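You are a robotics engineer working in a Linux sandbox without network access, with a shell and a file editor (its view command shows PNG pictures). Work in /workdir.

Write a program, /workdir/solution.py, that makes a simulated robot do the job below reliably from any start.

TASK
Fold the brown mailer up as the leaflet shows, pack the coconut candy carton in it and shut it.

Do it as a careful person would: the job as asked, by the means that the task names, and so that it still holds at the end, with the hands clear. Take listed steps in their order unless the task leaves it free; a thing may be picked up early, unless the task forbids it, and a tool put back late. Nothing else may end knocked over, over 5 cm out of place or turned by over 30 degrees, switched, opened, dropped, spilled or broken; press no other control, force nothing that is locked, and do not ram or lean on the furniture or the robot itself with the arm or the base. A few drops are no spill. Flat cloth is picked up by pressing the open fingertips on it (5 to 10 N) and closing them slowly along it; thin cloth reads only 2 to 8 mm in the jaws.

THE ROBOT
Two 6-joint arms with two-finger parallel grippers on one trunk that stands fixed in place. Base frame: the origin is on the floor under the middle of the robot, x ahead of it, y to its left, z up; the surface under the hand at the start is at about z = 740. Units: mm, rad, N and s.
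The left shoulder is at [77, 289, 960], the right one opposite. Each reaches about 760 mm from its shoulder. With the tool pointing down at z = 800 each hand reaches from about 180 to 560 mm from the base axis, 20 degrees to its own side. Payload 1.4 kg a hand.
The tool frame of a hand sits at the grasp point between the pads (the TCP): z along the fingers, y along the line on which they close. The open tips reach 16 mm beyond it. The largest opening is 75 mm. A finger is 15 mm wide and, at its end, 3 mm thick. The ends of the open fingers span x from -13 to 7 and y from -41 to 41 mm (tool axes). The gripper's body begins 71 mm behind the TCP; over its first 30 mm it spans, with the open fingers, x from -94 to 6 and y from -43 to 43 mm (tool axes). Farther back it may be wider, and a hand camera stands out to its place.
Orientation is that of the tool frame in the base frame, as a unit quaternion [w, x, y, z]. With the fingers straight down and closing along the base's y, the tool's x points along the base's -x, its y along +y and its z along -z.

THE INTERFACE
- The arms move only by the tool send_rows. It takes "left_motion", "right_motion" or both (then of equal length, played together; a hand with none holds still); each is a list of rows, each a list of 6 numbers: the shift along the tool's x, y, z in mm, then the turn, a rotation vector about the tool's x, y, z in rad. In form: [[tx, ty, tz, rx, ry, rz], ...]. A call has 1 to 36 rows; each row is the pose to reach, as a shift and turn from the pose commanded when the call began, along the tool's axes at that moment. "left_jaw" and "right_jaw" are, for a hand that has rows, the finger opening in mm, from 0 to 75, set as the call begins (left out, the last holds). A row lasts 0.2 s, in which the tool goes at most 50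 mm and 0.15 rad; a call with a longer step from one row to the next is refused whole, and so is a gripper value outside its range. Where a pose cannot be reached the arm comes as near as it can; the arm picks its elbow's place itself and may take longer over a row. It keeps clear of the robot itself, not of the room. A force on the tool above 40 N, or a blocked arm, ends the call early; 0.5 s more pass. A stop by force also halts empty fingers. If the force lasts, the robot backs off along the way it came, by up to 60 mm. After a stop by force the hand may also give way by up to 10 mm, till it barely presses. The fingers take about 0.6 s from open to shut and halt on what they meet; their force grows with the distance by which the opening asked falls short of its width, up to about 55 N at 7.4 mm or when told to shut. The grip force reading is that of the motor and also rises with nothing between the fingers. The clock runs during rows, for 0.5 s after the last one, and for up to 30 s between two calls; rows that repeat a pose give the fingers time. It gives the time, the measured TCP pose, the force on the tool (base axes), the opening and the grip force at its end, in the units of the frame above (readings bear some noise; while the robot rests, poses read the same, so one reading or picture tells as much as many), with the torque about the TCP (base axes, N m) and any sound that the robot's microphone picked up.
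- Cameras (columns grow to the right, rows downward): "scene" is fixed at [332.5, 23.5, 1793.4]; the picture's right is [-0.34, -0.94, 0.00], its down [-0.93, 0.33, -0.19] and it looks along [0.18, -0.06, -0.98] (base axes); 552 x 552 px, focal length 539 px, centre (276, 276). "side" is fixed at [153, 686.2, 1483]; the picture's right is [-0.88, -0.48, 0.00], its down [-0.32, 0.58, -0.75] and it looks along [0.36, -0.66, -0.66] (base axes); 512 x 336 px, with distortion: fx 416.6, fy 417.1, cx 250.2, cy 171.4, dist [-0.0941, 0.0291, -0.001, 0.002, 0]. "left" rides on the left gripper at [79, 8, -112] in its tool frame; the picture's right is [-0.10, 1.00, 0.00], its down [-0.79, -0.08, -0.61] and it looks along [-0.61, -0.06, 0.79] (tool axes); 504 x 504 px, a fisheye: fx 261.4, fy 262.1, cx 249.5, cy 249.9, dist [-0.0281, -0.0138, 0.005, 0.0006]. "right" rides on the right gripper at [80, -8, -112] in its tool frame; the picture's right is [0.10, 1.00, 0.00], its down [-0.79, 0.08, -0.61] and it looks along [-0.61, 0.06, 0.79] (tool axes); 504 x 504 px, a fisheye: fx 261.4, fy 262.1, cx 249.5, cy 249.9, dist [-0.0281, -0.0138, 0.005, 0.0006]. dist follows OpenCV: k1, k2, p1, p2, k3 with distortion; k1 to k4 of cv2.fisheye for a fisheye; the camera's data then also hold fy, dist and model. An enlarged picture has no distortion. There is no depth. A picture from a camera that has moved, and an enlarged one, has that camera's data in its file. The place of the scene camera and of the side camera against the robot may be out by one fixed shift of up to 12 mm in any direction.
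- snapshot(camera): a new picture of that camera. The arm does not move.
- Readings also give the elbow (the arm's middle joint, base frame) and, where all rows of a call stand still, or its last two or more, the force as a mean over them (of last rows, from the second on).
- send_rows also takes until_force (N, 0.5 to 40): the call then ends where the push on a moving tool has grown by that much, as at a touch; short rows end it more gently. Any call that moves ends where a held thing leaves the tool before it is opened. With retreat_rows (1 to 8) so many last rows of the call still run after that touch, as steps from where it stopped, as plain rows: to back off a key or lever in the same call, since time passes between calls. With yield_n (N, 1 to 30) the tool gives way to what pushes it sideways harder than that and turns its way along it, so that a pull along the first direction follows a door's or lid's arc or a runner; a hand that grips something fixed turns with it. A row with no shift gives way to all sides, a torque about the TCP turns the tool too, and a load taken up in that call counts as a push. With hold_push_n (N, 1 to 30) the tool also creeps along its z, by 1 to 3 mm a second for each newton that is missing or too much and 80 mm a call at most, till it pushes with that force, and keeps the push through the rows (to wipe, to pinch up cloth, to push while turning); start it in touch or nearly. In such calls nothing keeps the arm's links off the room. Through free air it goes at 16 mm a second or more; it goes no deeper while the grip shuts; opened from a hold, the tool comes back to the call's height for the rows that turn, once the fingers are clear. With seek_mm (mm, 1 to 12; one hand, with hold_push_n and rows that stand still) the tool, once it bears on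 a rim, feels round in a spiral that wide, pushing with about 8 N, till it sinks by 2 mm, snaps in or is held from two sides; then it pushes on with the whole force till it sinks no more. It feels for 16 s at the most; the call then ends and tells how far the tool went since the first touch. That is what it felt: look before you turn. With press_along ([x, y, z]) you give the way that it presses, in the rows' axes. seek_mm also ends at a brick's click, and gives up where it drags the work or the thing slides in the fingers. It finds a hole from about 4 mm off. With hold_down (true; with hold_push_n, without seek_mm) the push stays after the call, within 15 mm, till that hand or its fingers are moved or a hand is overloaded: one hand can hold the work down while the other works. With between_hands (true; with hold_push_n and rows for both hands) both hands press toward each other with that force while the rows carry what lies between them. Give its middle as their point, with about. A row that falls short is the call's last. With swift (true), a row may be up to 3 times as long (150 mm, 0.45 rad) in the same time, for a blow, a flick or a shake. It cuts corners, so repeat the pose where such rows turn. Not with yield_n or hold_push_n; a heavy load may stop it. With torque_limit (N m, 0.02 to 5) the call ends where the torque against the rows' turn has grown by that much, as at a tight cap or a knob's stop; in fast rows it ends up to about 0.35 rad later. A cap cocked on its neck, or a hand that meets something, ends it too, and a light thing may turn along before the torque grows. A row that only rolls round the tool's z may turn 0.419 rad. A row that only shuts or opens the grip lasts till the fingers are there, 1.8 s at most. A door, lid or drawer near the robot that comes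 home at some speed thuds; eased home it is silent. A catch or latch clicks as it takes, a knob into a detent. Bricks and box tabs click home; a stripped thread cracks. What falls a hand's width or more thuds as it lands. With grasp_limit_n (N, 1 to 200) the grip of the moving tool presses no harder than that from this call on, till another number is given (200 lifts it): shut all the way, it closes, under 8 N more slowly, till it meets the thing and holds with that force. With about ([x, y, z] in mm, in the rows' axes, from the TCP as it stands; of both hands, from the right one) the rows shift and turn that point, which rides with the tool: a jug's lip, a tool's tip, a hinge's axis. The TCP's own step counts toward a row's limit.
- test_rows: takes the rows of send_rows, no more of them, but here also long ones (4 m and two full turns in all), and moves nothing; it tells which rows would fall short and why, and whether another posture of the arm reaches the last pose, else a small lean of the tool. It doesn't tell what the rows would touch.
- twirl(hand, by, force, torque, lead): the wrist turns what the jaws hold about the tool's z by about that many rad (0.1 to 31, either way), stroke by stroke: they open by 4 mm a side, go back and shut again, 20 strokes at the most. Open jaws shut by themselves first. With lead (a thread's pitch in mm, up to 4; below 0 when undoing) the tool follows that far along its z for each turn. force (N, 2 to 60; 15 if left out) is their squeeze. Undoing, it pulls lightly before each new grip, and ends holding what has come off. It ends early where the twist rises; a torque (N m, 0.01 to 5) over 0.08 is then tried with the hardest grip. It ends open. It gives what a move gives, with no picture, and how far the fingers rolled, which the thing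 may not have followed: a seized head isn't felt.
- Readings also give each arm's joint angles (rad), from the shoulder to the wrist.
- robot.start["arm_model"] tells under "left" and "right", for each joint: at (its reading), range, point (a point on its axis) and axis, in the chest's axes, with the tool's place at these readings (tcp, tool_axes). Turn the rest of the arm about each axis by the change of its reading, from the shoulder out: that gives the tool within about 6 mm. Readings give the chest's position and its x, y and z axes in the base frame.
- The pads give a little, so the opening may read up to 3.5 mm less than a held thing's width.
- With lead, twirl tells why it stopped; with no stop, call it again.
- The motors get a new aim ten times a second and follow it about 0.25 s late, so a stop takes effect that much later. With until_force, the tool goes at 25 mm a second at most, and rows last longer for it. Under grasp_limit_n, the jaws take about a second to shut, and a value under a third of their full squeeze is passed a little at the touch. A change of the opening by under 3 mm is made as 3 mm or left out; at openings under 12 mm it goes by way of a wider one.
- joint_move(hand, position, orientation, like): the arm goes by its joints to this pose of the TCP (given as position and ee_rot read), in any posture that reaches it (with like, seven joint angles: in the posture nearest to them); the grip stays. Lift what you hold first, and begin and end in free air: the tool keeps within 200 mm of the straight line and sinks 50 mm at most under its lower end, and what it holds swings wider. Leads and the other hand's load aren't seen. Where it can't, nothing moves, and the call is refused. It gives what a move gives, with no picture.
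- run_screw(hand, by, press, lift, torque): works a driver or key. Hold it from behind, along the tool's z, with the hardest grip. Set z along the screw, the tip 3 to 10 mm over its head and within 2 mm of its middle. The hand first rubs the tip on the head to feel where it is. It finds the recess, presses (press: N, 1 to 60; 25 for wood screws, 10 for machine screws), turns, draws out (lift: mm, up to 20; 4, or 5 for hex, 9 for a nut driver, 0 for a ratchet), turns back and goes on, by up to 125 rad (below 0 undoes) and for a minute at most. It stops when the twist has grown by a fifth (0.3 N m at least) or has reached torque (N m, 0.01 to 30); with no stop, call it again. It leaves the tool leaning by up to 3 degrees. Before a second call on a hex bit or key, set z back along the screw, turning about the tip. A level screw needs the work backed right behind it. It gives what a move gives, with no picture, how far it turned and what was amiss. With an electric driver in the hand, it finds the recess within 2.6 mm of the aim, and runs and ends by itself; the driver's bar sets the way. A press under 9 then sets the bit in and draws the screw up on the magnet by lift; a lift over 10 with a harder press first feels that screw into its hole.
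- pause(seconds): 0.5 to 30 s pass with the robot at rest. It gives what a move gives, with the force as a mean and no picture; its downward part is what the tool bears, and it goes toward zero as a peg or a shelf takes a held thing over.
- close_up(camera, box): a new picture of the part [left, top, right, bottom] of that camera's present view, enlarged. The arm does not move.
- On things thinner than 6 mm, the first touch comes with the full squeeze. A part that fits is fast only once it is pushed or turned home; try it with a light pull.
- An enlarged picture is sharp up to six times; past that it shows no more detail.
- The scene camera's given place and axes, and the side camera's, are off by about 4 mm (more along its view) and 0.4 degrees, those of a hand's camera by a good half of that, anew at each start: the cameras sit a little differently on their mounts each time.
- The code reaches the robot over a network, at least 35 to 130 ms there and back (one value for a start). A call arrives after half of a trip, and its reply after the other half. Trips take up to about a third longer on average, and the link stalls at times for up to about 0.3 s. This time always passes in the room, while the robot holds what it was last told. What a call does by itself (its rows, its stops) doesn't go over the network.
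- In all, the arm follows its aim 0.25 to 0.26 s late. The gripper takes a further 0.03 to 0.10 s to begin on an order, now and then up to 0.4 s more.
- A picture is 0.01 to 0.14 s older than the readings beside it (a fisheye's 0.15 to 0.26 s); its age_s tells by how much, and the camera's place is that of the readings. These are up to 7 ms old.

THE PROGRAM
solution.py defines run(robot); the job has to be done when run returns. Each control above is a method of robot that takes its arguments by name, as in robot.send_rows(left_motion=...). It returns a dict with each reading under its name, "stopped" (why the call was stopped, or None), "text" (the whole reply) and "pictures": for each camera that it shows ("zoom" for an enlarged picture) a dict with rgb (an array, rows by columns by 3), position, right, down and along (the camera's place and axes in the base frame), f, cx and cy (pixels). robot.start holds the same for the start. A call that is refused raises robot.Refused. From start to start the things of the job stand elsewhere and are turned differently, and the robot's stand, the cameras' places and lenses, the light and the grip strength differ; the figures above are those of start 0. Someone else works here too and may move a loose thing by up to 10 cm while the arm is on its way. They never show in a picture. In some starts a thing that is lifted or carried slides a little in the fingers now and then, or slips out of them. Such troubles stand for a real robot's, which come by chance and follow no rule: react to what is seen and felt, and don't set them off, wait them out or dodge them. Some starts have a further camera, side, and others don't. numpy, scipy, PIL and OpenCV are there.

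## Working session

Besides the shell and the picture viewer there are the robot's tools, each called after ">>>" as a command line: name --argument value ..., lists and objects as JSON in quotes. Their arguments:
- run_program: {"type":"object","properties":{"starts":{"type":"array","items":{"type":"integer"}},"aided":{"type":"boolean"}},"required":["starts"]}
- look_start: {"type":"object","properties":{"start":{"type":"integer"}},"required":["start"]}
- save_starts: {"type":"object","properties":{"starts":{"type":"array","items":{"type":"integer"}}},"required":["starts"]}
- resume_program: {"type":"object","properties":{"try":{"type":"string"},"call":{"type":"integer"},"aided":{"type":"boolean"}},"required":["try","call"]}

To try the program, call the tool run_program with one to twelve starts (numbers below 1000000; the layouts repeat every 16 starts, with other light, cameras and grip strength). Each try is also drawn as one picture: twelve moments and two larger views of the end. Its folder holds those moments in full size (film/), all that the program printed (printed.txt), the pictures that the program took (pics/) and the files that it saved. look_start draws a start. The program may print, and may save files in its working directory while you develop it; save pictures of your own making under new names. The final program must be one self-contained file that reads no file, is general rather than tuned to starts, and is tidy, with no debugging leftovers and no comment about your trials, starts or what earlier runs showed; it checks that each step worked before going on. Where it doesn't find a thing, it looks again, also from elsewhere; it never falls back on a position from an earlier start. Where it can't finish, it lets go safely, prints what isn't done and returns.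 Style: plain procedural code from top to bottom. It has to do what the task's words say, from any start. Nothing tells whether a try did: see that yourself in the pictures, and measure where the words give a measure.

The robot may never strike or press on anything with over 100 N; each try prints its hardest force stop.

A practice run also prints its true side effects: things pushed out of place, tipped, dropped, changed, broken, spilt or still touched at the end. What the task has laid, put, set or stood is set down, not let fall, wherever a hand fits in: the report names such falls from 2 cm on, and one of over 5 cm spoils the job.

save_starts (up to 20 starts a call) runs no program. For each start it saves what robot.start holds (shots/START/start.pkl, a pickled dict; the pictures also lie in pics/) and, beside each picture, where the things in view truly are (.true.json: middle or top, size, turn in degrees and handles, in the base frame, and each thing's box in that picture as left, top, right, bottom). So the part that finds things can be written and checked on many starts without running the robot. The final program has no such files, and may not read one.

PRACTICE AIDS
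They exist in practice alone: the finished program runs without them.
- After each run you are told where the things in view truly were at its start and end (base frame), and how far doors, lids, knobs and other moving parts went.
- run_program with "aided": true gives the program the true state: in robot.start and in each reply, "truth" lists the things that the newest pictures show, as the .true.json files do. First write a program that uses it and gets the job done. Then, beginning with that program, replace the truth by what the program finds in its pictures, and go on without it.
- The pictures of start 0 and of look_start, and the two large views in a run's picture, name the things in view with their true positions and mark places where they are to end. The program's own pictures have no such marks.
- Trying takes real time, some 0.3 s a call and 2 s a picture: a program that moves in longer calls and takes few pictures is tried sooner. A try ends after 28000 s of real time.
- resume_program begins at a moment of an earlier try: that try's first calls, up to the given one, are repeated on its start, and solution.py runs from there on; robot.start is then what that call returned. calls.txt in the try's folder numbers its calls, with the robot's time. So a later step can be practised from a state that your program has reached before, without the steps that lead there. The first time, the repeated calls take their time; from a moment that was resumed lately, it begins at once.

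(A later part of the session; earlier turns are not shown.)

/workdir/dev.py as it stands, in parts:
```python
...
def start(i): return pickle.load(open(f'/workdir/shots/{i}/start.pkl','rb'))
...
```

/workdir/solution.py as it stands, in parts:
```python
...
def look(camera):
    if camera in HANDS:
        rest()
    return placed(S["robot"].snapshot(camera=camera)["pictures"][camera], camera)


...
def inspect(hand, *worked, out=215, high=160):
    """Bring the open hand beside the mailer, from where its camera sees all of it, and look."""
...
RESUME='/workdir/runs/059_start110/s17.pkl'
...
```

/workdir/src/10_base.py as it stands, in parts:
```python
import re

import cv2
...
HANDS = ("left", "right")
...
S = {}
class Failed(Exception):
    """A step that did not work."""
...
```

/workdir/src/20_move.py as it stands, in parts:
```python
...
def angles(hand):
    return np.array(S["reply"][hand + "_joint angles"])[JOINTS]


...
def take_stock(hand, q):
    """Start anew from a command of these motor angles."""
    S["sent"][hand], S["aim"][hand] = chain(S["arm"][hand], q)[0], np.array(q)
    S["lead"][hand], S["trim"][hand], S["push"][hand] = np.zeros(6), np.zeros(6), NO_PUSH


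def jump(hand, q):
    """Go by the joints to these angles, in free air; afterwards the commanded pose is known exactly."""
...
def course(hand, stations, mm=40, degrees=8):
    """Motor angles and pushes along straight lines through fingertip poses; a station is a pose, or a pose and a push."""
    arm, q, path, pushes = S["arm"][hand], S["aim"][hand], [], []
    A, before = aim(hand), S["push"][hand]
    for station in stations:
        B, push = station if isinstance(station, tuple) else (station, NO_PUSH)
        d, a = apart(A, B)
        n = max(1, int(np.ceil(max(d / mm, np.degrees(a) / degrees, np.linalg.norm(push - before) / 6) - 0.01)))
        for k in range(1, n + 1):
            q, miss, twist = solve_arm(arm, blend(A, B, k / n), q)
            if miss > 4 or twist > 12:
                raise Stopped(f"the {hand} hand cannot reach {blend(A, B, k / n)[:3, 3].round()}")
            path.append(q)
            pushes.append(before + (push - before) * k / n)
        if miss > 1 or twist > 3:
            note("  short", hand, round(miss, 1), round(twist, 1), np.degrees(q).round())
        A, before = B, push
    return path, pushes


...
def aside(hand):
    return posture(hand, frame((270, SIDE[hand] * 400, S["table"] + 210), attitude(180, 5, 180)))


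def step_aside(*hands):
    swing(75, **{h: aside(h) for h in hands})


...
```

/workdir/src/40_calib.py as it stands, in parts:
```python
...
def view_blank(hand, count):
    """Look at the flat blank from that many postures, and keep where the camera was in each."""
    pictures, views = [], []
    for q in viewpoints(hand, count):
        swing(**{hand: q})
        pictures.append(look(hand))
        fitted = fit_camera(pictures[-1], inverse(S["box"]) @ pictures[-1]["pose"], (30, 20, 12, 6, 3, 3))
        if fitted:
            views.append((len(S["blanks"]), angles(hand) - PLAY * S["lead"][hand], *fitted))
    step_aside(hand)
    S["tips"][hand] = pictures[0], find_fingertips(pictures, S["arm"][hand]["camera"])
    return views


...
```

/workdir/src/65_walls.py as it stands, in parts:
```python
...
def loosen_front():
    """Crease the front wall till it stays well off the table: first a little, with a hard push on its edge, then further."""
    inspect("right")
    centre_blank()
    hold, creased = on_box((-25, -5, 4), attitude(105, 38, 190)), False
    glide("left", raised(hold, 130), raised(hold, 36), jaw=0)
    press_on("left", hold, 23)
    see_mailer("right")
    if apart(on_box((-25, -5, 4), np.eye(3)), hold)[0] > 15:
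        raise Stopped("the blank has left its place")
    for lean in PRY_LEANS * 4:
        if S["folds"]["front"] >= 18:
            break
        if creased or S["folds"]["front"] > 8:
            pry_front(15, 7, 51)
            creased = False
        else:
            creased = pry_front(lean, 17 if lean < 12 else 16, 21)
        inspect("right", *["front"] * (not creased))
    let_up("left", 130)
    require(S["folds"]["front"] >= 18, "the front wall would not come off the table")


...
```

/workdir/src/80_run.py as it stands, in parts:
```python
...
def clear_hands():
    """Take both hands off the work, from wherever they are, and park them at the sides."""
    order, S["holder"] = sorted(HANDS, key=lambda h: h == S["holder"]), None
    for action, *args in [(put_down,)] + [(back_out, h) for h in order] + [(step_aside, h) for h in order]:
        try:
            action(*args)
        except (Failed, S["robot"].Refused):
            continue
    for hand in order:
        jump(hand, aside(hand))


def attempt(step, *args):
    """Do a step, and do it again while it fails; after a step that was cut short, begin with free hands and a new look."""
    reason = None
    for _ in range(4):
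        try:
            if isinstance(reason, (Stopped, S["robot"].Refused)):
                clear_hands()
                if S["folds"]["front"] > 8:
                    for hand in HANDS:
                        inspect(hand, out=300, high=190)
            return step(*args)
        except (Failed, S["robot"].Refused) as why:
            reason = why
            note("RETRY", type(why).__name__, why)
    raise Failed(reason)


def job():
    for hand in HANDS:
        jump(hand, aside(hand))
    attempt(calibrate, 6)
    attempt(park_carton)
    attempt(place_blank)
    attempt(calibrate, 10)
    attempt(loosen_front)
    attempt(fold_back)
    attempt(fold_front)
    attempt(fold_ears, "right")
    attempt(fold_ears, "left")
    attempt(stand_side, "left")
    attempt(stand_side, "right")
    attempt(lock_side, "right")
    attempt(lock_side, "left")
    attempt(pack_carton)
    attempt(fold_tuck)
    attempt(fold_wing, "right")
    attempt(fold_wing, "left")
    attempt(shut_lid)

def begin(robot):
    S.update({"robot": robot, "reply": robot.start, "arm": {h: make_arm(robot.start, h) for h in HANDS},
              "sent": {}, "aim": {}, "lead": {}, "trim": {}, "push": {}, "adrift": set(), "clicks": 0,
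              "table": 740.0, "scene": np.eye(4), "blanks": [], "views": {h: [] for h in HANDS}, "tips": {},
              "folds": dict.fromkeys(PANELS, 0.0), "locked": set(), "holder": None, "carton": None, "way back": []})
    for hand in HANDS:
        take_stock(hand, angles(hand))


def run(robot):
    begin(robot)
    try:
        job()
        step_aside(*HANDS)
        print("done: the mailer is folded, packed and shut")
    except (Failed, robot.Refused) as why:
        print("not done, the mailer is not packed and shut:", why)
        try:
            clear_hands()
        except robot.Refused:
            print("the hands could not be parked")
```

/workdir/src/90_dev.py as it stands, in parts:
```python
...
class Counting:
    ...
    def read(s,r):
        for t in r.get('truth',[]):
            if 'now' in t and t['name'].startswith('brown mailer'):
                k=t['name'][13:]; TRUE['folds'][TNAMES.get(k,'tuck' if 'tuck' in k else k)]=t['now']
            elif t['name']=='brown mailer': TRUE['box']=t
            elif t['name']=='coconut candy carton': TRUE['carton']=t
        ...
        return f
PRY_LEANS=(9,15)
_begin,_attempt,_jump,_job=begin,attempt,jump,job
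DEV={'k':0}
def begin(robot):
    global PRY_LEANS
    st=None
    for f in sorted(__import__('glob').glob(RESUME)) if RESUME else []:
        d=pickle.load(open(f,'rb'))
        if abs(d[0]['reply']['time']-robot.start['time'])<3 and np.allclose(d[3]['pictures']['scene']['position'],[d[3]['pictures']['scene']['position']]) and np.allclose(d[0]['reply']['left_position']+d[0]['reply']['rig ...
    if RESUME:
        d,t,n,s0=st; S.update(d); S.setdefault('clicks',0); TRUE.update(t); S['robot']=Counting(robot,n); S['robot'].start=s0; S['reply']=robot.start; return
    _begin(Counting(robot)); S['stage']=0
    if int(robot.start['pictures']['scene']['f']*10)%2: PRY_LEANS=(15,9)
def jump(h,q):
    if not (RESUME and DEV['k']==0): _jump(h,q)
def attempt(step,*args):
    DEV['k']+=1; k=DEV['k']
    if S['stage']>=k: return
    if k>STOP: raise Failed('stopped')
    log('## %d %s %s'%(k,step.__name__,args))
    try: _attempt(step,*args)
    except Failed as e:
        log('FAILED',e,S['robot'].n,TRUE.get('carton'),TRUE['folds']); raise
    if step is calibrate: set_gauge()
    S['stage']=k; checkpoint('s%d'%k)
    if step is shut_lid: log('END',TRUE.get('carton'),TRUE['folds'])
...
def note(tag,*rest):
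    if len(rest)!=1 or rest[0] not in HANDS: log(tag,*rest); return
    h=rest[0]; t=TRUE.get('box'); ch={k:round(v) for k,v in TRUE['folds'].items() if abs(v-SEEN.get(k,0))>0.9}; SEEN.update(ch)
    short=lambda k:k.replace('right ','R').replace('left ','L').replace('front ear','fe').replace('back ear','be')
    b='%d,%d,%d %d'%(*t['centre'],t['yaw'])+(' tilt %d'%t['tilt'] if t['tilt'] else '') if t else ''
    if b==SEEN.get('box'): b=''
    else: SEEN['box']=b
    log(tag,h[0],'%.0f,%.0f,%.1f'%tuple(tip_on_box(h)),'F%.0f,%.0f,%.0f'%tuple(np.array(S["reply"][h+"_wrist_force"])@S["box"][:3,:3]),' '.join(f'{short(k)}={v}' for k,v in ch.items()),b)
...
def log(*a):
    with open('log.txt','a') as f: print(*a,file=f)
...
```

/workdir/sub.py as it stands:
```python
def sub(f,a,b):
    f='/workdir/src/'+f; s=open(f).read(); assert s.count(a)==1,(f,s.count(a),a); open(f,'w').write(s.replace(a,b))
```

```bash
cd /workdir && python - <<'E'
from sub import sub
sub('65_walls.py','for lean in PRY_LEANS * 4:','for lean in (9, 15) * 4:')
sub('90_dev.py','PRY_LEANS=(9,15)\n','')
sub('90_dev.py','    global PRY_LEANS\n','')
sub('90_dev.py',"    if int(robot.start['pictures']['scene']['f']*10)%2: PRY_LEANS=(15,9)\n",'')
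sub('90_dev.py','_begin,_attempt,_jump,_job=begin,attempt,jump,job','_begin,_attempt,_jump=begin,attempt,jump')
sub('40_calib.py','''    S["tips"][hand] = pictures[0], find''','''    if views:
        S["tips"][hand] = pictures[0], find''')
sub('10_base.py','import re\n','''"""Fold the mailer from its flat blank, pack the carton in it and shut it.

The flat blank first serves as a target to calibrate both arms and the cameras. From then on a model of the mailer,
with one angle for each crease, is fitted to the pictures before and after every fold. One hand holds the mailer
while the other folds; each crease is bent well past its angle, because the board springs back.
Units are mm, degrees (rad for the joints), N and s.
"""

import re
''')
s=open('src/80_run.py').read()
a=s.index('def attempt('); b=s.index('def begin('); c=s.index('def run(')
s=s[:a]+'''def attempt(step, *args):
    """Do a step, and do it again while it fails; after a step that was cut short, begin with free hands and a new look."""
    reason, cut_short = None, False
    for _ in range(4):
        try:
            if cut_short:
                clear_hands()
                if S["folds"]["front"] > 8:
                    for hand in HANDS:
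                        inspect(hand, out=300, high=190)
            return step(*args)
        except (Failed, S["robot"].Refused, ValueError) as why:
            reason, cut_short = why, type(why) is not Failed
            note("RETRY", type(why).__name__, why)
    raise Failed(reason)


STEPS = [("find the flat mailer", calibrate, 6),
         ("move the carton aside", park_carton),
         ("lay the flat mailer in reach", place_blank),
         ("measure its place", calibrate, 10),
         ("lift the front wall", loosen_front),
         ("fold the back wall up", fold_back),
         ("fold the front wall up", fold_front),
         ("fold the right ears in", fold_ears, "right"),
         ("fold the left ears in", fold_ears, "left"),
         ("stand the left wall up", stand_side, "left"),
         ("stand the right wall up", stand_side, "right"),
         ("lock the right wall", lock_side, "right"),
         ("lock the left wall", lock_side, "left"),
         ("pack the carton", pack_carton),
         ("fold the tuck", fold_tuck),
         ("fold the right wing", fold_wing, "right"),
         ("fold the left wing", fold_wing, "left"),
         ("shut the lid", shut_lid)]


'''+s[b:c].rstrip()+'''
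        jump(hand, aside(hand))


def run(robot):
    left = list(STEPS)
    try:
        begin(robot)
        while left:
            attempt(*left[0][1:])
            left.pop(0)
        step_aside(*HANDS)
    except (Failed, robot.Refused) as why:
        print("stopped:", why)
        try:
            clear_hands()
        except robot.Refused:
            print("the hands could not be parked")
    print("not done: " + ", ".join(step[0] for step in left) if left else "done: the mailer is folded, packed and shut")
'''
s=s.replace('''        take_stock(hand, angles(hand))
        jump(hand, aside(hand))
''','''        take_stock(hand, angles(hand))
    for hand in HANDS:
        jump(hand, aside(hand))
''')
open('src/80_run.py','w').write(s)
sub('90_dev.py','''def jump(h,q):
    if not (RESUME and DEV['k']==0): _jump(h,q)
''','')
sub('90_dev.py','_begin,_attempt,_jump=begin,attempt,jump','_begin,_attempt=begin,attempt')
sub('20_move.py','''        if miss > 1 or twist > 3:
            note("  short", hand, round(miss, 1), round(twist, 1), np.degrees(q).round())
''','''        note("  short", hand, round(miss, 1), round(twist, 1), np.degrees(q).round()) if miss > 1 or twist > 3 else 0
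''')
E
cat > final.py <<'E'
import glob,re,subprocess
s=''.join(open(f).read() for f in sorted(glob.glob('/workdir/src/[1-8]*.py')))
s=''.join(l for l in s.splitlines(True) if not re.match(r'\s*(note|record|checkpoint)\(',l))
open('/workdir/solution.py','w').write(s); open('/workdir/final_copy.py','w').write(s)
import ast; ast.parse(s); assert not re.search(r'TRUE|note\(|record\(|checkpoint|RESUME|pickle|open\(',s)
print(subprocess.run(['python','-m','pyflakes','/workdir/solution.py'],capture_output=True,text=True).stdout, len(s.splitlines()),'lines; longest',max(map(len,s.splitlines())))
E
python final.py; ./mk.sh; python dry2.py | tail -3
```

```text
 1881 lines; longest 157
## fold_wing ['left'] 206
## shut_lid [] 221
## step_aside ['left', 'right'] 245
```

>>> run_program --starts '[112,113,114,117,120,122,124,127]' --aided true

```text
start 112: the program ran to its end; ended at 948 s after 658 calls; force stops 0; side effects: none; picture: runs/061_start112/film.png
truly, at the start (base frame, mm): brown mailer middle [446.0, 54.0, 741.0], turned -34.0 degrees; coconut candy carton middle [342.0, -154.0, 756.0], turned 0.0 degrees; brown mailer inside top [448.0, 58.0, 743.0], turned -34.0 degrees; brown mailer left back ear middle [398.0, 191.0, 741.0], turned to 0.0 degrees (shut 90.0, open 0.0); brown mailer left wall top middle [317.0, 141.0, 741.0], turned to 0.0 degrees (shut 90.0, open 0.0); brown mailer left inner wall middle [291.0, 158.0, 741.0], turned to 0.0 degrees (shut 90.0, open 0.0); brown mailer left outer wall middle [344.0, 123.0, 741.0], turned to -0.0 degrees (shut 90.0, open 0.0); brown mailer front wall middle [397.0, -18.0, 741.0], turned to 0.0 degrees (shut 90.0, open 0.0); brown mailer left lid wing middle [458.0, 258.0,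 741.0], turned to 0.0 degrees (shut 90.0, open 0.0); brown mailer left front ear middle [301.0, 47.0, 741.0], turned to -0.0 degrees (shut 90.0, open 0.0); brown mailer back wall middle [495.0, 128.0, 741.0], turned to -0.0 degrees (shut 90.0, open 0.0); brown mailer right front ear middle [494.0, -82.0, 741.0], turned to -0.0 degrees (shut 90.0, open 0.0); brown mailer lid middle [543.0, 199.0, 741.0], turned to -0.0 degrees (shut 90.0, open 0.0); brown mailer right outer wall middle [548.0, -14.0, 741.0], turned to -0.0 degrees (shut 90.0, open 0.0); brown mailer tuck flap middle [589.0, 268.0, 741.0], turned to -0.0 degrees (shut 90.0, open 0.0); brown mailer right wall top middle [574.0, -32.0, 741.0], turned to 0.0 degrees (shut 90.0, open 0.0)
truly, at the end (base frame, mm): brown mailer middle [445.0, -42.0, 741.0], turned -92.0 degrees; coconut candy carton middle [447.0, -42.0, 759.0], turned 87.0 degrees; brown mailer inside top [449.0, -42.0, 743.0], turned -92.0 degrees; cross pin middle [561.0, -382.0, 754.0], turned -90.0 degrees; cross pin middle [561.0, -418.0, 754.0], turned -90.0 degrees; cross pin middle [561.0, -346.0, 754.0], turned -90.0 degrees; cross pin middle [561.0, -454.0, 754.0], turned -90.0 degrees; brown mailer right wall top middle [441.0, -132.0, 799.0], turned to 94.4 degrees (shut 90.0, open 0.0); brown mailer right outer wall middle [441.0, -135.0, 771.0], turned to 89.5 degrees (shut 90.0, open 0.0); pin rest middle [560.0, -400.0, 749.0], turned -90.0 degrees; brown mailer right inner wall middle [441.0, -128.0, 770.0], turned to 84.9 degrees (shut 90.0, open 0.0); brown mailer right lid wing middle [442.0, -120.0, 776.0], turned to 99.1 degrees (shut 90.0, open 0.0); brown mailer right back ear middle [474.0, -133.0, 769.0], turned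 to 89.5 degrees (shut 90.0, open 0.0); brown mailer left wall top middle [448.0, 49.0, 799.0], turned to 92.7 degrees (shut 90.0, open 0.0); brown mailer left front ear middle [415.0, 50.0, 769.0], turned to 89.5 degrees (shut 90.0, open 0.0); brown mailer front wall middle [385.0, -39.0, 770.0], turned to 89.4 degrees (shut 90.0, open 0.0)
truly, parts that move: brown mailer left back ear turns from 90 (shut) to 0 (open) degrees: 0 at the start, -23.4 to 153.5 on the way, 89.5 at the end; brown mailer left wall top turns from 90 (shut) to 0 (open) degrees: 0 at the start, 0 to 98.9 on the way, 92.7 at the end; brown mailer left inner wall turns from 90 (shut) to 0 (open) degrees: 0 at the start, 0 to 100.5 on the way, 86.6 at the end; brown mailer left outer wall turns from 90 (shut) to 0 (open) degrees: -0 at the start, -0 to 90.5 on the way, 89.5 at the end; brown mailer front wall turns from 90 (shut) to 0 (open) degrees: 0 at the start, 0 to 145.3 on the way, 89.4 at the end; brown mailer left lid wing turns from 90 (shut) to 0 (open) degrees: 0 at the start, -0.3 to 172 on the way, 99.8 at the end; brown mailer left front ear turns from 90 (shut) to 0 (open) degrees: -0 at the start, -24.6 to 157.2 on the way, 89.5 at the end; brown mailer back wall turns from 90 (shut) to 0 (open) degrees: -0 at the start, -0.3 to 144.8 on the way, 90.8 at the end
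done: the mailer is folded, packed and shut

start 113: the program ran to its end; ended at 1010 s after 671 calls; force stops 0; side effects: none; picture: runs/061_start113/film.png
truly, at the start (base frame, mm): brown mailer middle [432.0, 208.0, 741.0], turned -57.0 degrees; coconut candy carton middle [576.0, -78.0, 756.0], turned 2.0 degrees; brown mailer inside top [435.0, 210.0, 743.0], turned -57.0 degrees; brown mailer left outer wall middle [366.0, 311.0, 741.0], turned to -0.0 degrees (shut 90.0, open 0.0); brown mailer left wall top middle [348.0, 338.0, 741.0], turned to 0.0 degrees (shut 90.0, open 0.0); brown mailer left inner wall middle [331.0, 365.0, 741.0], turned to 0.0 degrees (shut 90.0, open 0.0); brown mailer left back ear middle [442.0, 352.0, 741.0], turned to 0.0 degrees (shut 90.0, open 0.0); brown mailer left front ear middle [296.0, 258.0, 741.0], turned to -0.0 degrees (shut 90.0, open 0.0); brown mailer back wall middle [506.0, 256.0, 741.0], turned to -0.0 degrees (shut 90.0, open 0.0); brown mailer front wall middle [358.0, 160.0, 741.0], turned to 0.0 degrees (shut 90.0, open 0.0); brown mailer left lid wing middle [524.0, 390.0, 741.0], turned to 0.0 degrees (shut 90.0, open 0.0); brown mailer lid middle [579.0, 302.0, 741.0], turned to -0.0 degrees (shut 90.0, open 0.0); cross pin middle [611.0, -354.0, 754.0], turned -90.0 degrees; brown mailer right outer wall middle [498.0, 105.0, 741.0], turned to -0.0 degrees (shut 90.0, open 0.0); cross pin middle [611.0, -318.0, 754.0], turned -90.0 degrees; brown mailer right back ear middle [568.0, 157.0, 741.0], turned to 0.0 degrees (shut 90.0, open 0.0)
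truly, at the end (base frame, mm): brown mailer middle [441.0, -32.0, 741.0], turned -89.0 degrees; coconut candy carton middle [442.0, -37.0, 759.0], turned 91.0 degrees; brown mailer right wall top middle [443.0, -122.0, 799.0], turned to 91.8 degrees (shut 90.0, open 0.0); brown mailer right front ear middle [410.0, -123.0, 769.0], turned to 89.5 degrees (shut 90.0, open 0.0); brown mailer right outer wall middle [443.0, -126.0, 771.0], turned to 89.5 degrees (shut 90.0, open 0.0); brown mailer right inner wall middle [443.0, -119.0, 771.0], turned to 87.5 degrees (shut 90.0, open 0.0); brown mailer right lid wing middle [444.0, -112.0, 776.0], turned to 95.6 degrees (shut 90.0, open 0.0); cross pin middle [611.0, -354.0, 754.0], turned -90.0 degrees; cross pin middle [611.0, -318.0, 754.0], turned -90.0 degrees; brown mailer right back ear middle [476.0, -122.0, 769.0], turned to 89.5 degrees (shut 90.0, open 0.0); cross pin middle [611.0, -282.0, 754.0], turned -90.0 degrees; cross pin middle [611.0, -246.0, 754.0], turned -90.0 degrees; pin rest middle [610.0, -300.0, 749.0], turned -90.0 degrees; brown mailer left wall top middle [439.0, 58.0, 800.0], turned to 90.3 degrees (shut 90.0, open 0.0); brown mailer left front ear middle [406.0, 57.0, 769.0], turned to 89.5 degrees (shut 90.0, open 0.0); brown mailer left outer wall middle [439.0, 61.0, 771.0], turned to 89.5 degrees (shut 90.0, open 0.0)
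truly, parts that move: brown mailer left outer wall turns from 90 (shut) to 0 (open) degrees: -0 at the start, -0 to 90.5 on the way, 89.5 at the end; brown mailer left wall top turns from 90 (shut) to 0 (open) degrees: 0 at the start, 0 to 98.5 on the way, 90.3 at the end; brown mailer left inner wall turns from 90 (shut) to 0 (open) degrees: 0 at the start, 0 to 99 on the way, 88.9 at the end; brown mailer left back ear turns from 90 (shut) to 0 (open) degrees: 0 at the start, -20.5 to 152.1 on the way, 89.5 at the end; brown mailer left front ear turns from 90 (shut) to 0 (open) degrees: -0 at the start, -24.3 to 157.9 on the way, 89.5 at the end; brown mailer back wall turns from 90 (shut) to 0 (open) degrees: -0 at the start, -0.4 to 143.7 on the way, 90.8 at the end; brown mailer front wall turns from 90 (shut) to 0 (open) degrees: 0 at the start, 0 to 145.1 on the way, 89.4 at the end; brown mailer left lid wing turns from 90 (shut) to 0 (open) degrees: 0 at the start, 0 to 172 on the way, 99.2 at the end
done: the mailer is folded, packed and shut

start 114: the program ran to its end; ended at 1031 s after 686 calls; force stops 0; side effects: none; picture: runs/061_start114/film.png
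truly, at the start (base frame, mm): brown mailer middle [447.0, 73.0, 741.0], turned -14.0 degrees; coconut candy carton middle [507.0, -212.0, 756.0], turned -21.0 degrees; brown mailer inside top [447.0, 77.0, 743.0], turned -14.0 degrees; cross pin middle [611.0, -454.0, 754.0], turned -90.0 degrees; brown mailer left lid wing middle [388.0, 268.0, 741.0], turned to 0.0 degrees (shut 90.0, open 0.0); cross pin middle [611.0, -418.0, 754.0], turned -90.0 degrees; brown mailer tuck flap middle [508.0, 323.0, 741.0], turned to -0.0 degrees (shut 90.0, open 0.0); cross pin middle [611.0, -382.0, 754.0], turned -90.0 degrees; pin rest middle [610.0, -400.0, 749.0], turned -90.0 degrees; cross pin middle [611.0, -346.0, 754.0], turned -90.0 degrees; brown mailer lid middle [488.0, 243.0, 741.0], turned to -0.0 degrees (shut 90.0, open 0.0); brown mailer left back ear middle [354.0, 185.0, 741.0], turned to 0.0 degrees (shut 90.0, open 0.0); press spindle middle [715.0, -445.0, 788.0], turned 0.0 degrees; cross beam middle [715.0, -530.0, 756.0], turned 0.0 degrees; brown mailer back wall middle [468.0, 159.0, 741.0], turned to -0.0 degrees (shut 90.0, open 0.0)
truly, at the end (base frame, mm): brown mailer middle [452.0, -21.0, 741.0], turned -84.0 degrees; coconut candy carton middle [447.0, -24.0, 759.0], turned 96.0 degrees; brown mailer inside top [456.0, -20.0, 743.0], turned -84.0 degrees; brown mailer right front ear middle [429.0, -114.0, 769.0], turned to 89.5 degrees (shut 90.0, open 0.0); brown mailer right wall top middle [462.0, -111.0, 800.0], turned to 90.3 degrees (shut 90.0, open 0.0); cross pin middle [611.0, -382.0, 754.0], turned -90.0 degrees; cross pin middle [611.0, -418.0, 754.0], turned -90.0 degrees; cross pin middle [611.0, -346.0, 754.0], turned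 -90.0 degrees; cross pin middle [611.0, -454.0, 754.0], turned -90.0 degrees; brown mailer right outer wall middle [462.0, -114.0, 771.0], turned to 89.5 degrees (shut 90.0, open 0.0); brown mailer right inner wall middle [461.0, -107.0, 771.0], turned to 89.0 degrees (shut 90.0, open 0.0); brown mailer right lid wing middle [461.0, -99.0, 776.0], turned to 98.7 degrees (shut 90.0, open 0.0); pin rest middle [610.0, -400.0, 749.0], turned -90.0 degrees; brown mailer right back ear middle [494.0, -107.0, 769.0], turned to 89.5 degrees (shut 90.0, open 0.0); brown mailer left wall top middle [442.0, 69.0, 799.0], turned to 94.0 degrees (shut 90.0, open 0.0); brown mailer left front ear middle [409.0, 65.0, 769.0], turned to 89.5 degrees (shut 90.0, open 0.0)
truly, parts that move: brown mailer left lid wing turns from 90 (shut) to 0 (open) degrees: 0 at the start, -0.6 to 172 on the way, 98.9 at the end; brown mailer tuck flap turns from 90 (shut) to 0 (open) degrees: -0 at the start, -0 to 117.9 on the way, 88 at the end; brown mailer lid turns from 90 (shut) to 0 (open) degrees: -0 at the start, -37.7 to 91.5 on the way, 91.5 at the end; brown mailer left back ear turns from 90 (shut) to 0 (open) degrees: 0 at the start, -22.4 to 151.6 on the way, 89.5 at the end; brown mailer back wall turns from 90 (shut) to 0 (open) degrees: -0 at the start, -0.3 to 144.4 on the way, 91.3 at the end; brown mailer left inner wall turns from 90 (shut) to 0 (open) degrees: -0 at the start, -0 to 99.6 on the way, 85.3 at the end; brown mailer left wall top turns from 90 (shut) to 0 (open) degrees: -0 at the start, -0 to 99 on the way, 94 at the end; brown mailer left outer wall turns from 90 (shut) to 0 (open) degrees: -0 at the start, -0 to 90.5 on the way, 89.5 at the end
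done: the mailer is folded, packed and shut

start 117: the program ran to its end; ended at 1000 s after 704 calls; force stops 0; side effects: none; picture: runs/061_start117/film.png
truly, at the start (base frame, mm): brown mailer middle [438.0, 118.0, 741.0], turned -105.0 degrees; coconut candy carton middle [505.0, -218.0, 756.0], turned -159.0 degrees; brown mailer inside top [442.0, 117.0, 743.0], turned -105.0 degrees; cross pin middle [611.0, -454.0, 754.0], turned -90.0 degrees; cross pin middle [611.0, -418.0, 754.0], turned -90.0 degrees; cross pin middle [611.0, -382.0, 754.0], turned -90.0 degrees; pin rest middle [610.0, -400.0, 749.0], turned -90.0 degrees; cross pin middle [611.0, -346.0, 754.0], turned -90.0 degrees; brown mailer left front ear middle [384.0, 252.0, 741.0], turned to -0.0 degrees (shut 90.0, open 0.0); brown mailer left inner wall middle [485.0, 299.0, 741.0], turned to 0.0 degrees (shut 90.0, open 0.0); brown mailer left wall top middle [477.0, 268.0, 741.0], turned to 0.0 degrees (shut 90.0, open 0.0); brown mailer left outer wall middle [469.0, 237.0, 741.0], turned to -0.0 degrees (shut 90.0, open 0.0); press spindle middle [715.0, -445.0, 788.0], turned 0.0 degrees; cross beam middle [715.0, -530.0, 756.0], turned 0.0 degrees; pine upright middle [770.0, -445.0, 831.0], turned -90.0 degrees; wooden plunger middle [720.0, -355.0, 775.0], turned 0.0 degrees
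truly, at the end (base frame, mm): brown mailer middle [439.0, -27.0, 741.0], turned -89.0 degrees; coconut candy carton middle [435.0, -33.0, 759.0], turned -89.0 degrees; brown mailer inside top [443.0, -27.0, 743.0], turned -89.0 degrees; brown mailer right wall top middle [440.0, -117.0, 800.0], turned to 89.7 degrees (shut 90.0, open 0.0); brown mailer right front ear middle [407.0, -118.0, 770.0], turned to 89.5 degrees (shut 90.0, open 0.0); brown mailer right outer wall middle [441.0, -121.0, 771.0], turned to 89.5 degrees (shut 90.0, open 0.0); brown mailer right inner wall middle [440.0, -114.0, 771.0], turned to 89.6 degrees (shut 90.0, open 0.0); brown mailer right lid wing middle [441.0, -106.0, 776.0], turned to 99.1 degrees (shut 90.0, open 0.0); cross pin middle [611.0, -382.0, 754.0], turned -90.0 degrees; cross pin middle [611.0, -418.0, 754.0], turned -90.0 degrees; cross pin middle [611.0, -346.0, 754.0], turned -90.0 degrees; cross pin middle [611.0, -454.0, 754.0], turned -90.0 degrees; brown mailer right back ear middle [473.0, -117.0, 769.0], turned to 89.5 degrees (shut 90.0, open 0.0); pin rest middle [610.0, -400.0, 749.0], turned -90.0 degrees; brown mailer left wall top middle [437.0, 63.0, 799.0], turned to 93.1 degrees (shut 90.0, open 0.0); brown mailer left front ear middle [404.0, 62.0, 770.0], turned to 89.5 degrees (shut 90.0, open 0.0)
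truly, parts that move: brown mailer left front ear turns from 90 (shut) to 0 (open) degrees: -0 at the start, -21.7 to 159.5 on the way, 89.5 at the end; brown mailer left inner wall turns from 90 (shut) to 0 (open) degrees: 0 at the start, 0 to 99.5 on the way, 86.2 at the end; brown mailer left wall top turns from 90 (shut) to 0 (open) degrees: 0 at the start, 0 to 99.5 on the way, 93.1 at the end; brown mailer left outer wall turns from 90 (shut) to 0 (open) degrees: -0 at the start, -0.6 to 90.5 on the way, 89.5 at the end; brown mailer front wall turns from 90 (shut) to 0 (open) degrees: 0 at the start, 0 to 144.2 on the way, 89.3 at the end; brown mailer left back ear turns from 90 (shut) to 0 (open) degrees: 0 at the start, -23.9 to 152.1 on the way, 89.5 at the end; brown mailer right inner wall turns from 90 (shut) to 0 (open) degrees: 0 at the start, 0 to 107.1 on the way, 89.6 at the end; brown mailer right front ear turns from 90 (shut) to 0 (open) degrees: -0 at the start, -21.7 to 156.6 on the way, 89.5 at the end
done: the mailer is folded, packed and shut

start 120: the program ran to its end; ended at 1166 s after 744 calls; force stops 1, the hardest at 40 N; side effects: none; picture: runs/061_start120/film.png
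truly, at the start (base frame, mm): brown mailer middle [402.0, 228.0, 741.0], turned -104.0 degrees; coconut candy carton middle [464.0, -8.0, 756.0], turned -40.0 degrees; brown mailer inside top [406.0, 227.0, 743.0], turned -104.0 degrees; brown mailer front wall middle [317.0, 250.0, 741.0], turned to 0.0 degrees (shut 90.0, open 0.0); brown mailer left front ear middle [347.0, 362.0, 741.0], turned to -0.0 degrees (shut 90.0, open 0.0); brown mailer left outer wall middle [433.0, 347.0, 741.0], turned to -0.0 degrees (shut 90.0, open 0.0); brown mailer left wall top middle [441.0, 378.0, 741.0], turned to 0.0 degrees (shut 90.0, open 0.0); brown mailer right front ear middle [289.0, 137.0, 741.0], turned to -0.0 degrees (shut 90.0, open 0.0); brown mailer left inner wall middle [449.0, 409.0, 741.0], turned to 0.0 degrees (shut 90.0, open 0.0); cross pin middle [561.0, -304.0, 754.0], turned -90.0 degrees; brown mailer right outer wall middle [371.0, 109.0, 741.0], turned to -0.0 degrees (shut 90.0, open 0.0); brown mailer back wall middle [487.0, 206.0, 741.0], turned to -0.0 degrees (shut 90.0, open 0.0); cross pin middle [561.0, -268.0, 754.0], turned -90.0 degrees; brown mailer left back ear middle [515.0, 319.0, 741.0], turned to 0.0 degrees (shut 90.0, open 0.0); cross pin middle [561.0, -232.0, 754.0], turned -90.0 degrees; brown mailer right wall top middle [363.0, 78.0, 741.0], turned to 0.0 degrees (shut 90.0, open 0.0)
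truly, at the end (base frame, mm): brown mailer middle [449.0, -39.0, 741.0], turned -87.0 degrees; coconut candy carton middle [448.0, -41.0, 759.0], turned -87.0 degrees; cross pin middle [565.0, -332.0, 754.0], turned -80.0 degrees; cross pin middle [558.0, -296.0, 754.0], turned -80.0 degrees; brown mailer right front ear middle [420.0, -130.0, 769.0], turned to 89.5 degrees (shut 90.0, open 0.0); brown mailer right wall top middle [453.0, -129.0, 799.0], turned to 93.2 degrees (shut 90.0, open 0.0); cross pin middle [552.0, -261.0, 754.0], turned -80.0 degrees; cross pin middle [544.0, -226.0, 754.0], turned -78.0 degrees; brown mailer right outer wall middle [454.0, -132.0, 771.0], turned to 89.5 degrees (shut 90.0, open 0.0); pin rest middle [554.0, -279.0, 749.0], turned -79.0 degrees; brown mailer right inner wall middle [453.0, -125.0, 771.0], turned to 86.1 degrees (shut 90.0, open 0.0); brown mailer right lid wing middle [453.0, -117.0, 776.0], turned to 99.8 degrees (shut 90.0, open 0.0); brown mailer right back ear middle [486.0, -127.0, 769.0], turned to 89.5 degrees (shut 90.0, open 0.0); brown mailer left wall top middle [445.0, 51.0, 799.0], turned to 93.9 degrees (shut 90.0, open 0.0); brown mailer left front ear middle [412.0, 50.0, 769.0], turned to 89.5 degrees (shut 90.0, open 0.0); brown mailer left outer wall middle [445.0, 55.0, 771.0], turned to 89.5 degrees (shut 90.0, open 0.0)
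truly, parts that move: brown mailer front wall turns from 90 (shut) to 0 (open) degrees: 0 at the start, 0 to 146.8 on the way, 89.4 at the end; brown mailer left front ear turns from 90 (shut) to 0 (open) degrees: -0 at the start, -27.9 to 157.2 on the way, 89.5 at the end; brown mailer left outer wall turns from 90 (shut) to 0 (open) degrees: -0 at the start, -0.1 to 90.5 on the way, 89.5 at the end; brown mailer left wall top turns from 90 (shut) to 0 (open) degrees: 0 at the start, 0 to 99.5 on the way, 93.9 at the end; brown mailer right front ear turns from 90 (shut) to 0 (open) degrees: -0 at the start, -27.9 to 159.2 on the way, 89.5 at the end; brown mailer left inner wall turns from 90 (shut) to 0 (open) degrees: 0 at the start, 0 to 97.7 on the way, 85.4 at the end; brown mailer right outer wall turns from 90 (shut) to 0 (open) degrees: -0 at the start, -0 to 90.5 on the way, 89.5 at the end; brown mailer back wall turns from 90 (shut) to 0 (open) degrees: -0 at the start, -0.4 to 143.3 on the way, 90.8 at the end
done: the mailer is folded, packed and shut

start 122: the program ran to its end; ended at 1028 s after 710 calls; force stops 0; side effects: none; picture: runs/061_start122/film.png
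truly, at the start (base frame, mm): brown mailer middle [442.0, 178.0, 741.0], turned -78.0 degrees; coconut candy carton middle [654.0, -92.0, 756.0], turned 102.0 degrees; brown mailer inside top [446.0, 179.0, 743.0], turned -78.0 degrees; brown mailer left front ear middle [334.0, 274.0, 741.0], turned to -0.0 degrees (shut 90.0, open 0.0); brown mailer left wall top middle [411.0, 329.0, 741.0], turned to 0.0 degrees (shut 90.0, open 0.0); brown mailer left outer wall middle [418.0, 298.0, 741.0], turned to -0.0 degrees (shut 90.0, open 0.0); brown mailer left inner wall middle [405.0, 361.0, 741.0], turned to 0.0 degrees (shut 90.0, open 0.0); brown mailer left back ear middle [504.0, 309.0, 741.0], turned to 0.0 degrees (shut 90.0, open 0.0); brown mailer front wall middle [356.0, 160.0, 741.0], turned to 0.0 degrees (shut 90.0, open 0.0); brown mailer back wall middle [529.0, 196.0, 741.0], turned to -0.0 degrees (shut 90.0, open 0.0); brown mailer left lid wing middle [594.0, 314.0, 741.0], turned to 0.0 degrees (shut 90.0, open 0.0); brown mailer right front ear middle [381.0, 47.0, 741.0], turned to -0.0 degrees (shut 90.0, open 0.0); brown mailer lid middle [613.0, 213.0, 741.0], turned to -0.0 degrees (shut 90.0, open 0.0); brown mailer right outer wall middle [467.0, 58.0, 741.0], turned to -0.0 degrees (shut 90.0, open 0.0); brown mailer right back ear middle [551.0, 82.0, 741.0], turned to 0.0 degrees (shut 90.0, open 0.0); cross pin middle [561.0, -304.0, 754.0], turned -90.0 degrees
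truly, at the end (base frame, mm): brown mailer middle [432.0, -38.0, 741.0], turned -90.0 degrees; coconut candy carton middle [435.0, -44.0, 759.0], turned 90.0 degrees; brown mailer inside top [436.0, -38.0, 743.0], turned -90.0 degrees; cross pin middle [563.0, -327.0, 754.0], turned -80.0 degrees; brown mailer right wall top middle [433.0, -128.0, 799.0], turned to 93.8 degrees (shut 90.0, open 0.0); brown mailer right front ear middle [400.0, -128.0, 769.0], turned to 89.5 degrees (shut 90.0, open 0.0); cross pin middle [557.0, -291.0, 754.0], turned -80.0 degrees; cross pin middle [551.0, -256.0, 754.0], turned -80.0 degrees; brown mailer right outer wall middle [433.0, -132.0, 771.0], turned to 89.5 degrees (shut 90.0, open 0.0); brown mailer right inner wall middle [433.0, -124.0, 771.0], turned to 85.5 degrees (shut 90.0, open 0.0); cross pin middle [541.0, -222.0, 754.0], turned -77.0 degrees; brown mailer right lid wing middle [433.0, -117.0, 776.0], turned to 99.1 degrees (shut 90.0, open 0.0); pin rest middle [552.0, -274.0, 749.0], turned -79.0 degrees; brown mailer right back ear middle [466.0, -128.0, 769.0], turned to 89.5 degrees (shut 90.0, open 0.0); brown mailer left wall top middle [432.0, 52.0, 800.0], turned to 89.1 degrees (shut 90.0, open 0.0); brown mailer left front ear middle [399.0, 52.0, 769.0], turned to 89.5 degrees (shut 90.0, open 0.0)
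truly, parts that move: brown mailer left front ear turns from 90 (shut) to 0 (open) degrees: -0 at the start, -27.9 to 153.6 on the way, 89.5 at the end; brown mailer left wall top turns from 90 (shut) to 0 (open) degrees: 0 at the start, 0 to 98.5 on the way, 89.1 at the end; brown mailer left outer wall turns from 90 (shut) to 0 (open) degrees: -0 at the start, -0 to 90.5 on the way, 89.5 at the end; brown mailer left inner wall turns from 90 (shut) to 0 (open) degrees: 0 at the start, 0 to 98.3 on the way, 90.2 at the end; brown mailer left back ear turns from 90 (shut) to 0 (open) degrees: 0 at the start, -17.9 to 150.6 on the way, 89.5 at the end; brown mailer front wall turns from 90 (shut) to 0 (open) degrees: 0 at the start, 0 to 147 on the way, 89.3 at the end; brown mailer back wall turns from 90 (shut) to 0 (open) degrees: -0 at the start, -0.4 to 142.8 on the way, 90.8 at the end; brown mailer left lid wing turns from 90 (shut) to 0 (open) degrees: 0 at the start, -1.1 to 172 on the way, 99 at the end
done: the mailer is folded, packed and shut

start 124: the program ran to its end; ended at 53 s after 40 calls; force stops 0; side effects: none; picture: runs/061_start124/film.png
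truly, at the start (base frame, mm): brown mailer middle [287.0, 41.0, 741.0], turned -82.0 degrees; coconut candy carton middle [444.0, -179.0, 756.0], turned 9.0 degrees; brown mailer inside top [291.0, 42.0, 743.0], turned -82.0 degrees; brown mailer left outer wall middle [270.0, 163.0, 741.0], turned to -0.0 degrees (shut 90.0, open 0.0); brown mailer right inner wall middle [312.0, -143.0, 741.0], turned to 0.0 degrees (shut 90.0, open 0.0); brown mailer left back ear middle [357.0, 168.0, 741.0], turned to 0.0 degrees (shut 90.0, open 0.0); brown mailer left wall top middle [266.0, 195.0, 741.0], turned to 0.0 degrees (shut 90.0, open 0.0); brown mailer right wall top middle [308.0, -112.0, 741.0], turned to 0.0 degrees (shut 90.0, open 0.0); brown mailer back wall middle [374.0, 53.0, 741.0], turned to -0.0 degrees (shut 90.0, open 0.0); brown mailer left inner wall middle [261.0, 226.0, 741.0], turned to 0.0 degrees (shut 90.0, open 0.0); brown mailer right outer wall middle [303.0, -80.0, 741.0], turned to -0.0 degrees (shut 90.0, open 0.0); brown mailer left front ear middle [185.0, 145.0, 741.0], turned to -0.0 degrees (shut 90.0, open 0.0); brown mailer right back ear middle [388.0, -62.0, 741.0], turned to 0.0 degrees (shut 90.0, open 0.0); brown mailer left lid wing middle [447.0, 168.0, 741.0], turned to 0.0 degrees (shut 90.0, open 0.0); brown mailer front wall middle [200.0, 30.0, 741.0], turned to -0.0 degrees (shut 90.0, open 0.0); brown mailer lid middle [460.0, 65.0, 741.0], turned to -0.0 degrees (shut 90.0, open 0.0)
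truly, at the end (base frame, mm): brown mailer middle [287.0, 41.0, 741.0], turned -82.0 degrees; coconut candy carton middle [444.0, -179.0, 756.0], turned 9.0 degrees; brown mailer inside top [291.0, 42.0, 743.0], turned -82.0 degrees; brown mailer left inner wall middle [261.0, 226.0, 741.0], turned to 0.0 degrees (shut 90.0, open 0.0); brown mailer left wall top middle [266.0, 195.0, 741.0], turned to 0.0 degrees (shut 90.0, open 0.0); cross pin middle [511.0, -418.0, 754.0], turned -90.0 degrees; cross pin middle [511.0, -382.0, 754.0], turned -90.0 degrees; cross pin middle [511.0, -454.0, 754.0], turned -90.0 degrees; cross pin middle [511.0, -346.0, 754.0], turned -90.0 degrees; pin rest middle [510.0, -400.0, 749.0], turned -90.0 degrees; brown mailer left outer wall middle [270.0, 163.0, 741.0], turned to -0.0 degrees (shut 90.0, open 0.0); brown mailer left back ear middle [357.0, 168.0, 741.0], turned to 0.0 degrees (shut 90.0, open 0.0); brown mailer right inner wall middle [312.0, -143.0, 741.0], turned to 0.0 degrees (shut 90.0, open 0.0); brown mailer left front ear middle [185.0, 145.0, 741.0], turned to -0.0 degrees (shut 90.0, open 0.0); brown mailer right wall top middle [308.0, -112.0, 741.0], turned to 0.0 degrees (shut 90.0, open 0.0); brown mailer left lid wing middle [447.0, 168.0, 741.0], turned to 0.0 degrees (shut 90.0, open 0.0)
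truly, parts that move: brown mailer left outer wall turns from 90 (shut) to 0 (open) degrees: -0 at the start, -0 to -0 on the way, -0 at the end; brown mailer right inner wall turns from 90 (shut) to 0 (open) degrees: 0 at the start, 0 to 0 on the way, 0 at the end; brown mailer left back ear turns from 90 (shut) to 0 (open) degrees: 0 at the start, 0 to 0 on the way, 0 at the end; brown mailer left wall top turns from 90 (shut) to 0 (open) degrees: 0 at the start, 0 to 0 on the way, 0 at the end; brown mailer right wall top turns from 90 (shut) to 0 (open) degrees: 0 at the start, 0 to 0 on the way, 0 at the end; brown mailer back wall turns from 90 (shut) to 0 (open) degrees: -0 at the start, -0 to -0 on the way, -0 at the end; brown mailer left inner wall turns from 90 (shut) to 0 (open) degrees: 0 at the start, 0 to 0 on the way, 0 at the end; brown mailer right outer wall turns from 90 (shut) to 0 (open) degrees: -0 at the start, -0 to -0 on the way, -0 at the end
stopped: the flat mailer was not found
not done: find the flat mailer, move the carton aside, lay the flat mailer in reach, measure its place, lift the front wall, fold the back wall up, fold the front wall up, fold the right ears in, fold the left ears in, stand the left wall up, stand the right wall up, lock the right wall, lock the left wall, pack the carton, fold the tuck, fold the right wing, fold the left wing, shut the lid

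start 127: the program ran to its end; ended at 961 s after 657 calls; force stops 0; side effects: none; picture: runs/061_start127/film.png
truly, at the start (base frame, mm): brown mailer middle [438.0, 109.0, 741.0], turned -49.0 degrees; coconut candy carton middle [363.0, -82.0, 756.0], turned -100.0 degrees; brown mailer inside top [441.0, 111.0, 743.0], turned -49.0 degrees; brown mailer front wall middle [371.0, 52.0, 741.0], turned to 0.0 degrees (shut 90.0, open 0.0); brown mailer left front ear middle [297.0, 140.0, 741.0], turned to -0.0 degrees (shut 90.0, open 0.0); brown mailer left wall top middle [337.0, 226.0, 741.0], turned to 0.0 degrees (shut 90.0, open 0.0); brown mailer left inner wall middle [316.0, 250.0, 741.0], turned to 0.0 degrees (shut 90.0, open 0.0); brown mailer left outer wall middle [358.0, 202.0, 741.0], turned to -0.0 degrees (shut 90.0, open 0.0); brown mailer right front ear middle [448.0, -36.0, 741.0], turned to -0.0 degrees (shut 90.0, open 0.0); brown mailer left back ear middle [428.0, 253.0, 741.0], turned to 0.0 degrees (shut 90.0, open 0.0); brown mailer right outer wall middle [518.0, 16.0, 741.0], turned to -0.0 degrees (shut 90.0, open 0.0); brown mailer back wall middle [505.0, 166.0, 741.0], turned to -0.0 degrees (shut 90.0, open 0.0); brown mailer right wall top middle [539.0, -9.0, 741.0], turned to 0.0 degrees (shut 90.0, open 0.0); cross pin middle [511.0, -246.0, 754.0], turned -90.0 degrees; brown mailer right inner wall middle [560.0, -33.0, 741.0], turned to 0.0 degrees (shut 90.0, open 0.0); brown mailer left lid wing middle [504.0, 302.0, 741.0], turned to 0.0 degrees (shut 90.0, open 0.0)
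truly, at the end (base frame, mm): brown mailer middle [451.0, 4.0, 741.0], turned -89.0 degrees; coconut candy carton middle [462.0, 6.0, 759.0], turned -90.0 degrees; brown mailer inside top [455.0, 4.0, 743.0], turned -89.0 degrees; cross pin middle [511.0, -354.0, 754.0], turned -90.0 degrees; cross pin middle [511.0, -318.0, 754.0], turned -90.0 degrees; cross pin middle [511.0, -282.0, 754.0], turned -90.0 degrees; pin rest middle [510.0, -300.0, 749.0], turned -90.0 degrees; cross pin middle [511.0, -246.0, 754.0], turned -90.0 degrees; press spindle middle [615.0, -345.0, 788.0], turned 0.0 degrees; brown mailer right wall top middle [453.0, -87.0, 800.0], turned to 85.2 degrees (shut 90.0, open 0.0); brown mailer right lid wing middle [513.0, -99.0, 858.0], turned to 1.1 degrees (shut 90.0, open 0.0); cross beam middle [615.0, -430.0, 756.0], turned 0.0 degrees; brown mailer right front ear middle [420.0, -87.0, 769.0], turned to 89.5 degrees (shut 90.0, open 0.0); brown mailer left wall top middle [450.0, 94.0, 800.0], turned to 89.9 degrees (shut 90.0, open 0.0); brown mailer left lid wing middle [511.0, 108.0, 858.0], turned to -1.4 degrees (shut 90.0, open 0.0); brown mailer left front ear middle [418.0, 93.0, 769.0], turned to 89.5 degrees (shut 90.0, open 0.0)
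truly, parts that move: brown mailer front wall turns from 90 (shut) to 0 (open) degrees: 0 at the start, 0 to 142.1 on the way, 90.3 at the end; brown mailer left front ear turns from 90 (shut) to 0 (open) degrees: -0 at the start, -16 to 158 on the way, 89.5 at the end; brown mailer left wall top turns from 90 (shut) to 0 (open) degrees: 0 at the start, 0 to 98.4 on the way, 89.9 at the end; brown mailer left inner wall turns from 90 (shut) to 0 (open) degrees: 0 at the start, 0 to 100.9 on the way, 89.4 at the end; brown mailer left outer wall turns from 90 (shut) to 0 (open) degrees: -0 at the start, -0 to 90.4 on the way, 89.5 at the end; brown mailer right front ear turns from 90 (shut) to 0 (open) degrees: -0 at the start, -16 to 160.8 on the way, 89.5 at the end; brown mailer left back ear turns from 90 (shut) to 0 (open) degrees: 0 at the start, -23 to 154.8 on the way, 89.5 at the end; brown mailer right outer wall turns from 90 (shut) to 0 (open) degrees: -0 at the start, -0 to 90.5 on the way, 89.5 at the end
stopped: the carton is not in the mailer
not done: pack the carton, fold the tuck, fold the right wing, fold the left wing, shut the lid
```

```bash
cd /workdir; cat > sm.sh <<'E'
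#!/bin/bash
# summary of a run's logs
for f in runs/$1_*/log.txt; do echo "=== $f $(grep '^== s' $f | tail -1)"; awk '/^## /{s=$2" "$3} /^RETRY|^FAILED/{print "  ["s"] "substr($0,1,110)}' $f; done
E
chmod +x sm.sh; ./sm.sh 061
```

```text
=== runs/061_start112/log.txt == s18 call 657 t 943
  [18 shut_lid] RETRY Stopped a move ended early: out of reach
=== runs/061_start113/log.txt == s18 call 670 t 1005
=== runs/061_start114/log.txt == s18 call 685 t 1026
=== runs/061_start117/log.txt == s18 call 703 t 995
=== runs/061_start120/log.txt == s18 call 743 t 1162
  [3 place_blank] RETRY Stopped a move ended early: out of reach
  [3 place_blank] RETRY Stopped a move ended early: stopped in row 19 (right hand): the force on the tool passed its limit at 40
  [18 shut_lid] RETRY Stopped a move ended early: out of reach
=== runs/061_start122/log.txt == s18 call 709 t 1023
  [2 park_carton] RETRY Stopped the carton slipped out of the fingers
=== runs/061_start124/log.txt 
  [1 calibrate] RETRY Failed the flat mailer was not found
  [1 calibrate] RETRY Failed the flat mailer was not found
  [1 calibrate] RETRY Failed the flat mailer was not found
  [1 calibrate] RETRY Failed the flat mailer was not found
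  [1 calibrate] FAILED the flat mailer was not found 30 {'name': 'coconut candy carton', 'centre': [444.0, -179.0, 756.0], 'si
=== runs/061_start127/log.txt == s13 call 513 t 776
  [14 pack_carton] RETRY Stopped a move ended early: out of reach
  [14 pack_carton] RETRY Stopped the carton is not in the mailer
  [14 pack_carton] RETRY Stopped the carton is not in the mailer
  [14 pack_carton] RETRY Stopped the carton is not in the mailer
  [14 pack_carton] FAILED the carton is not in the mailer 647 {'name': 'coconut candy carton', 'centre': [462.0, 6.0, 759.0], 'si
```

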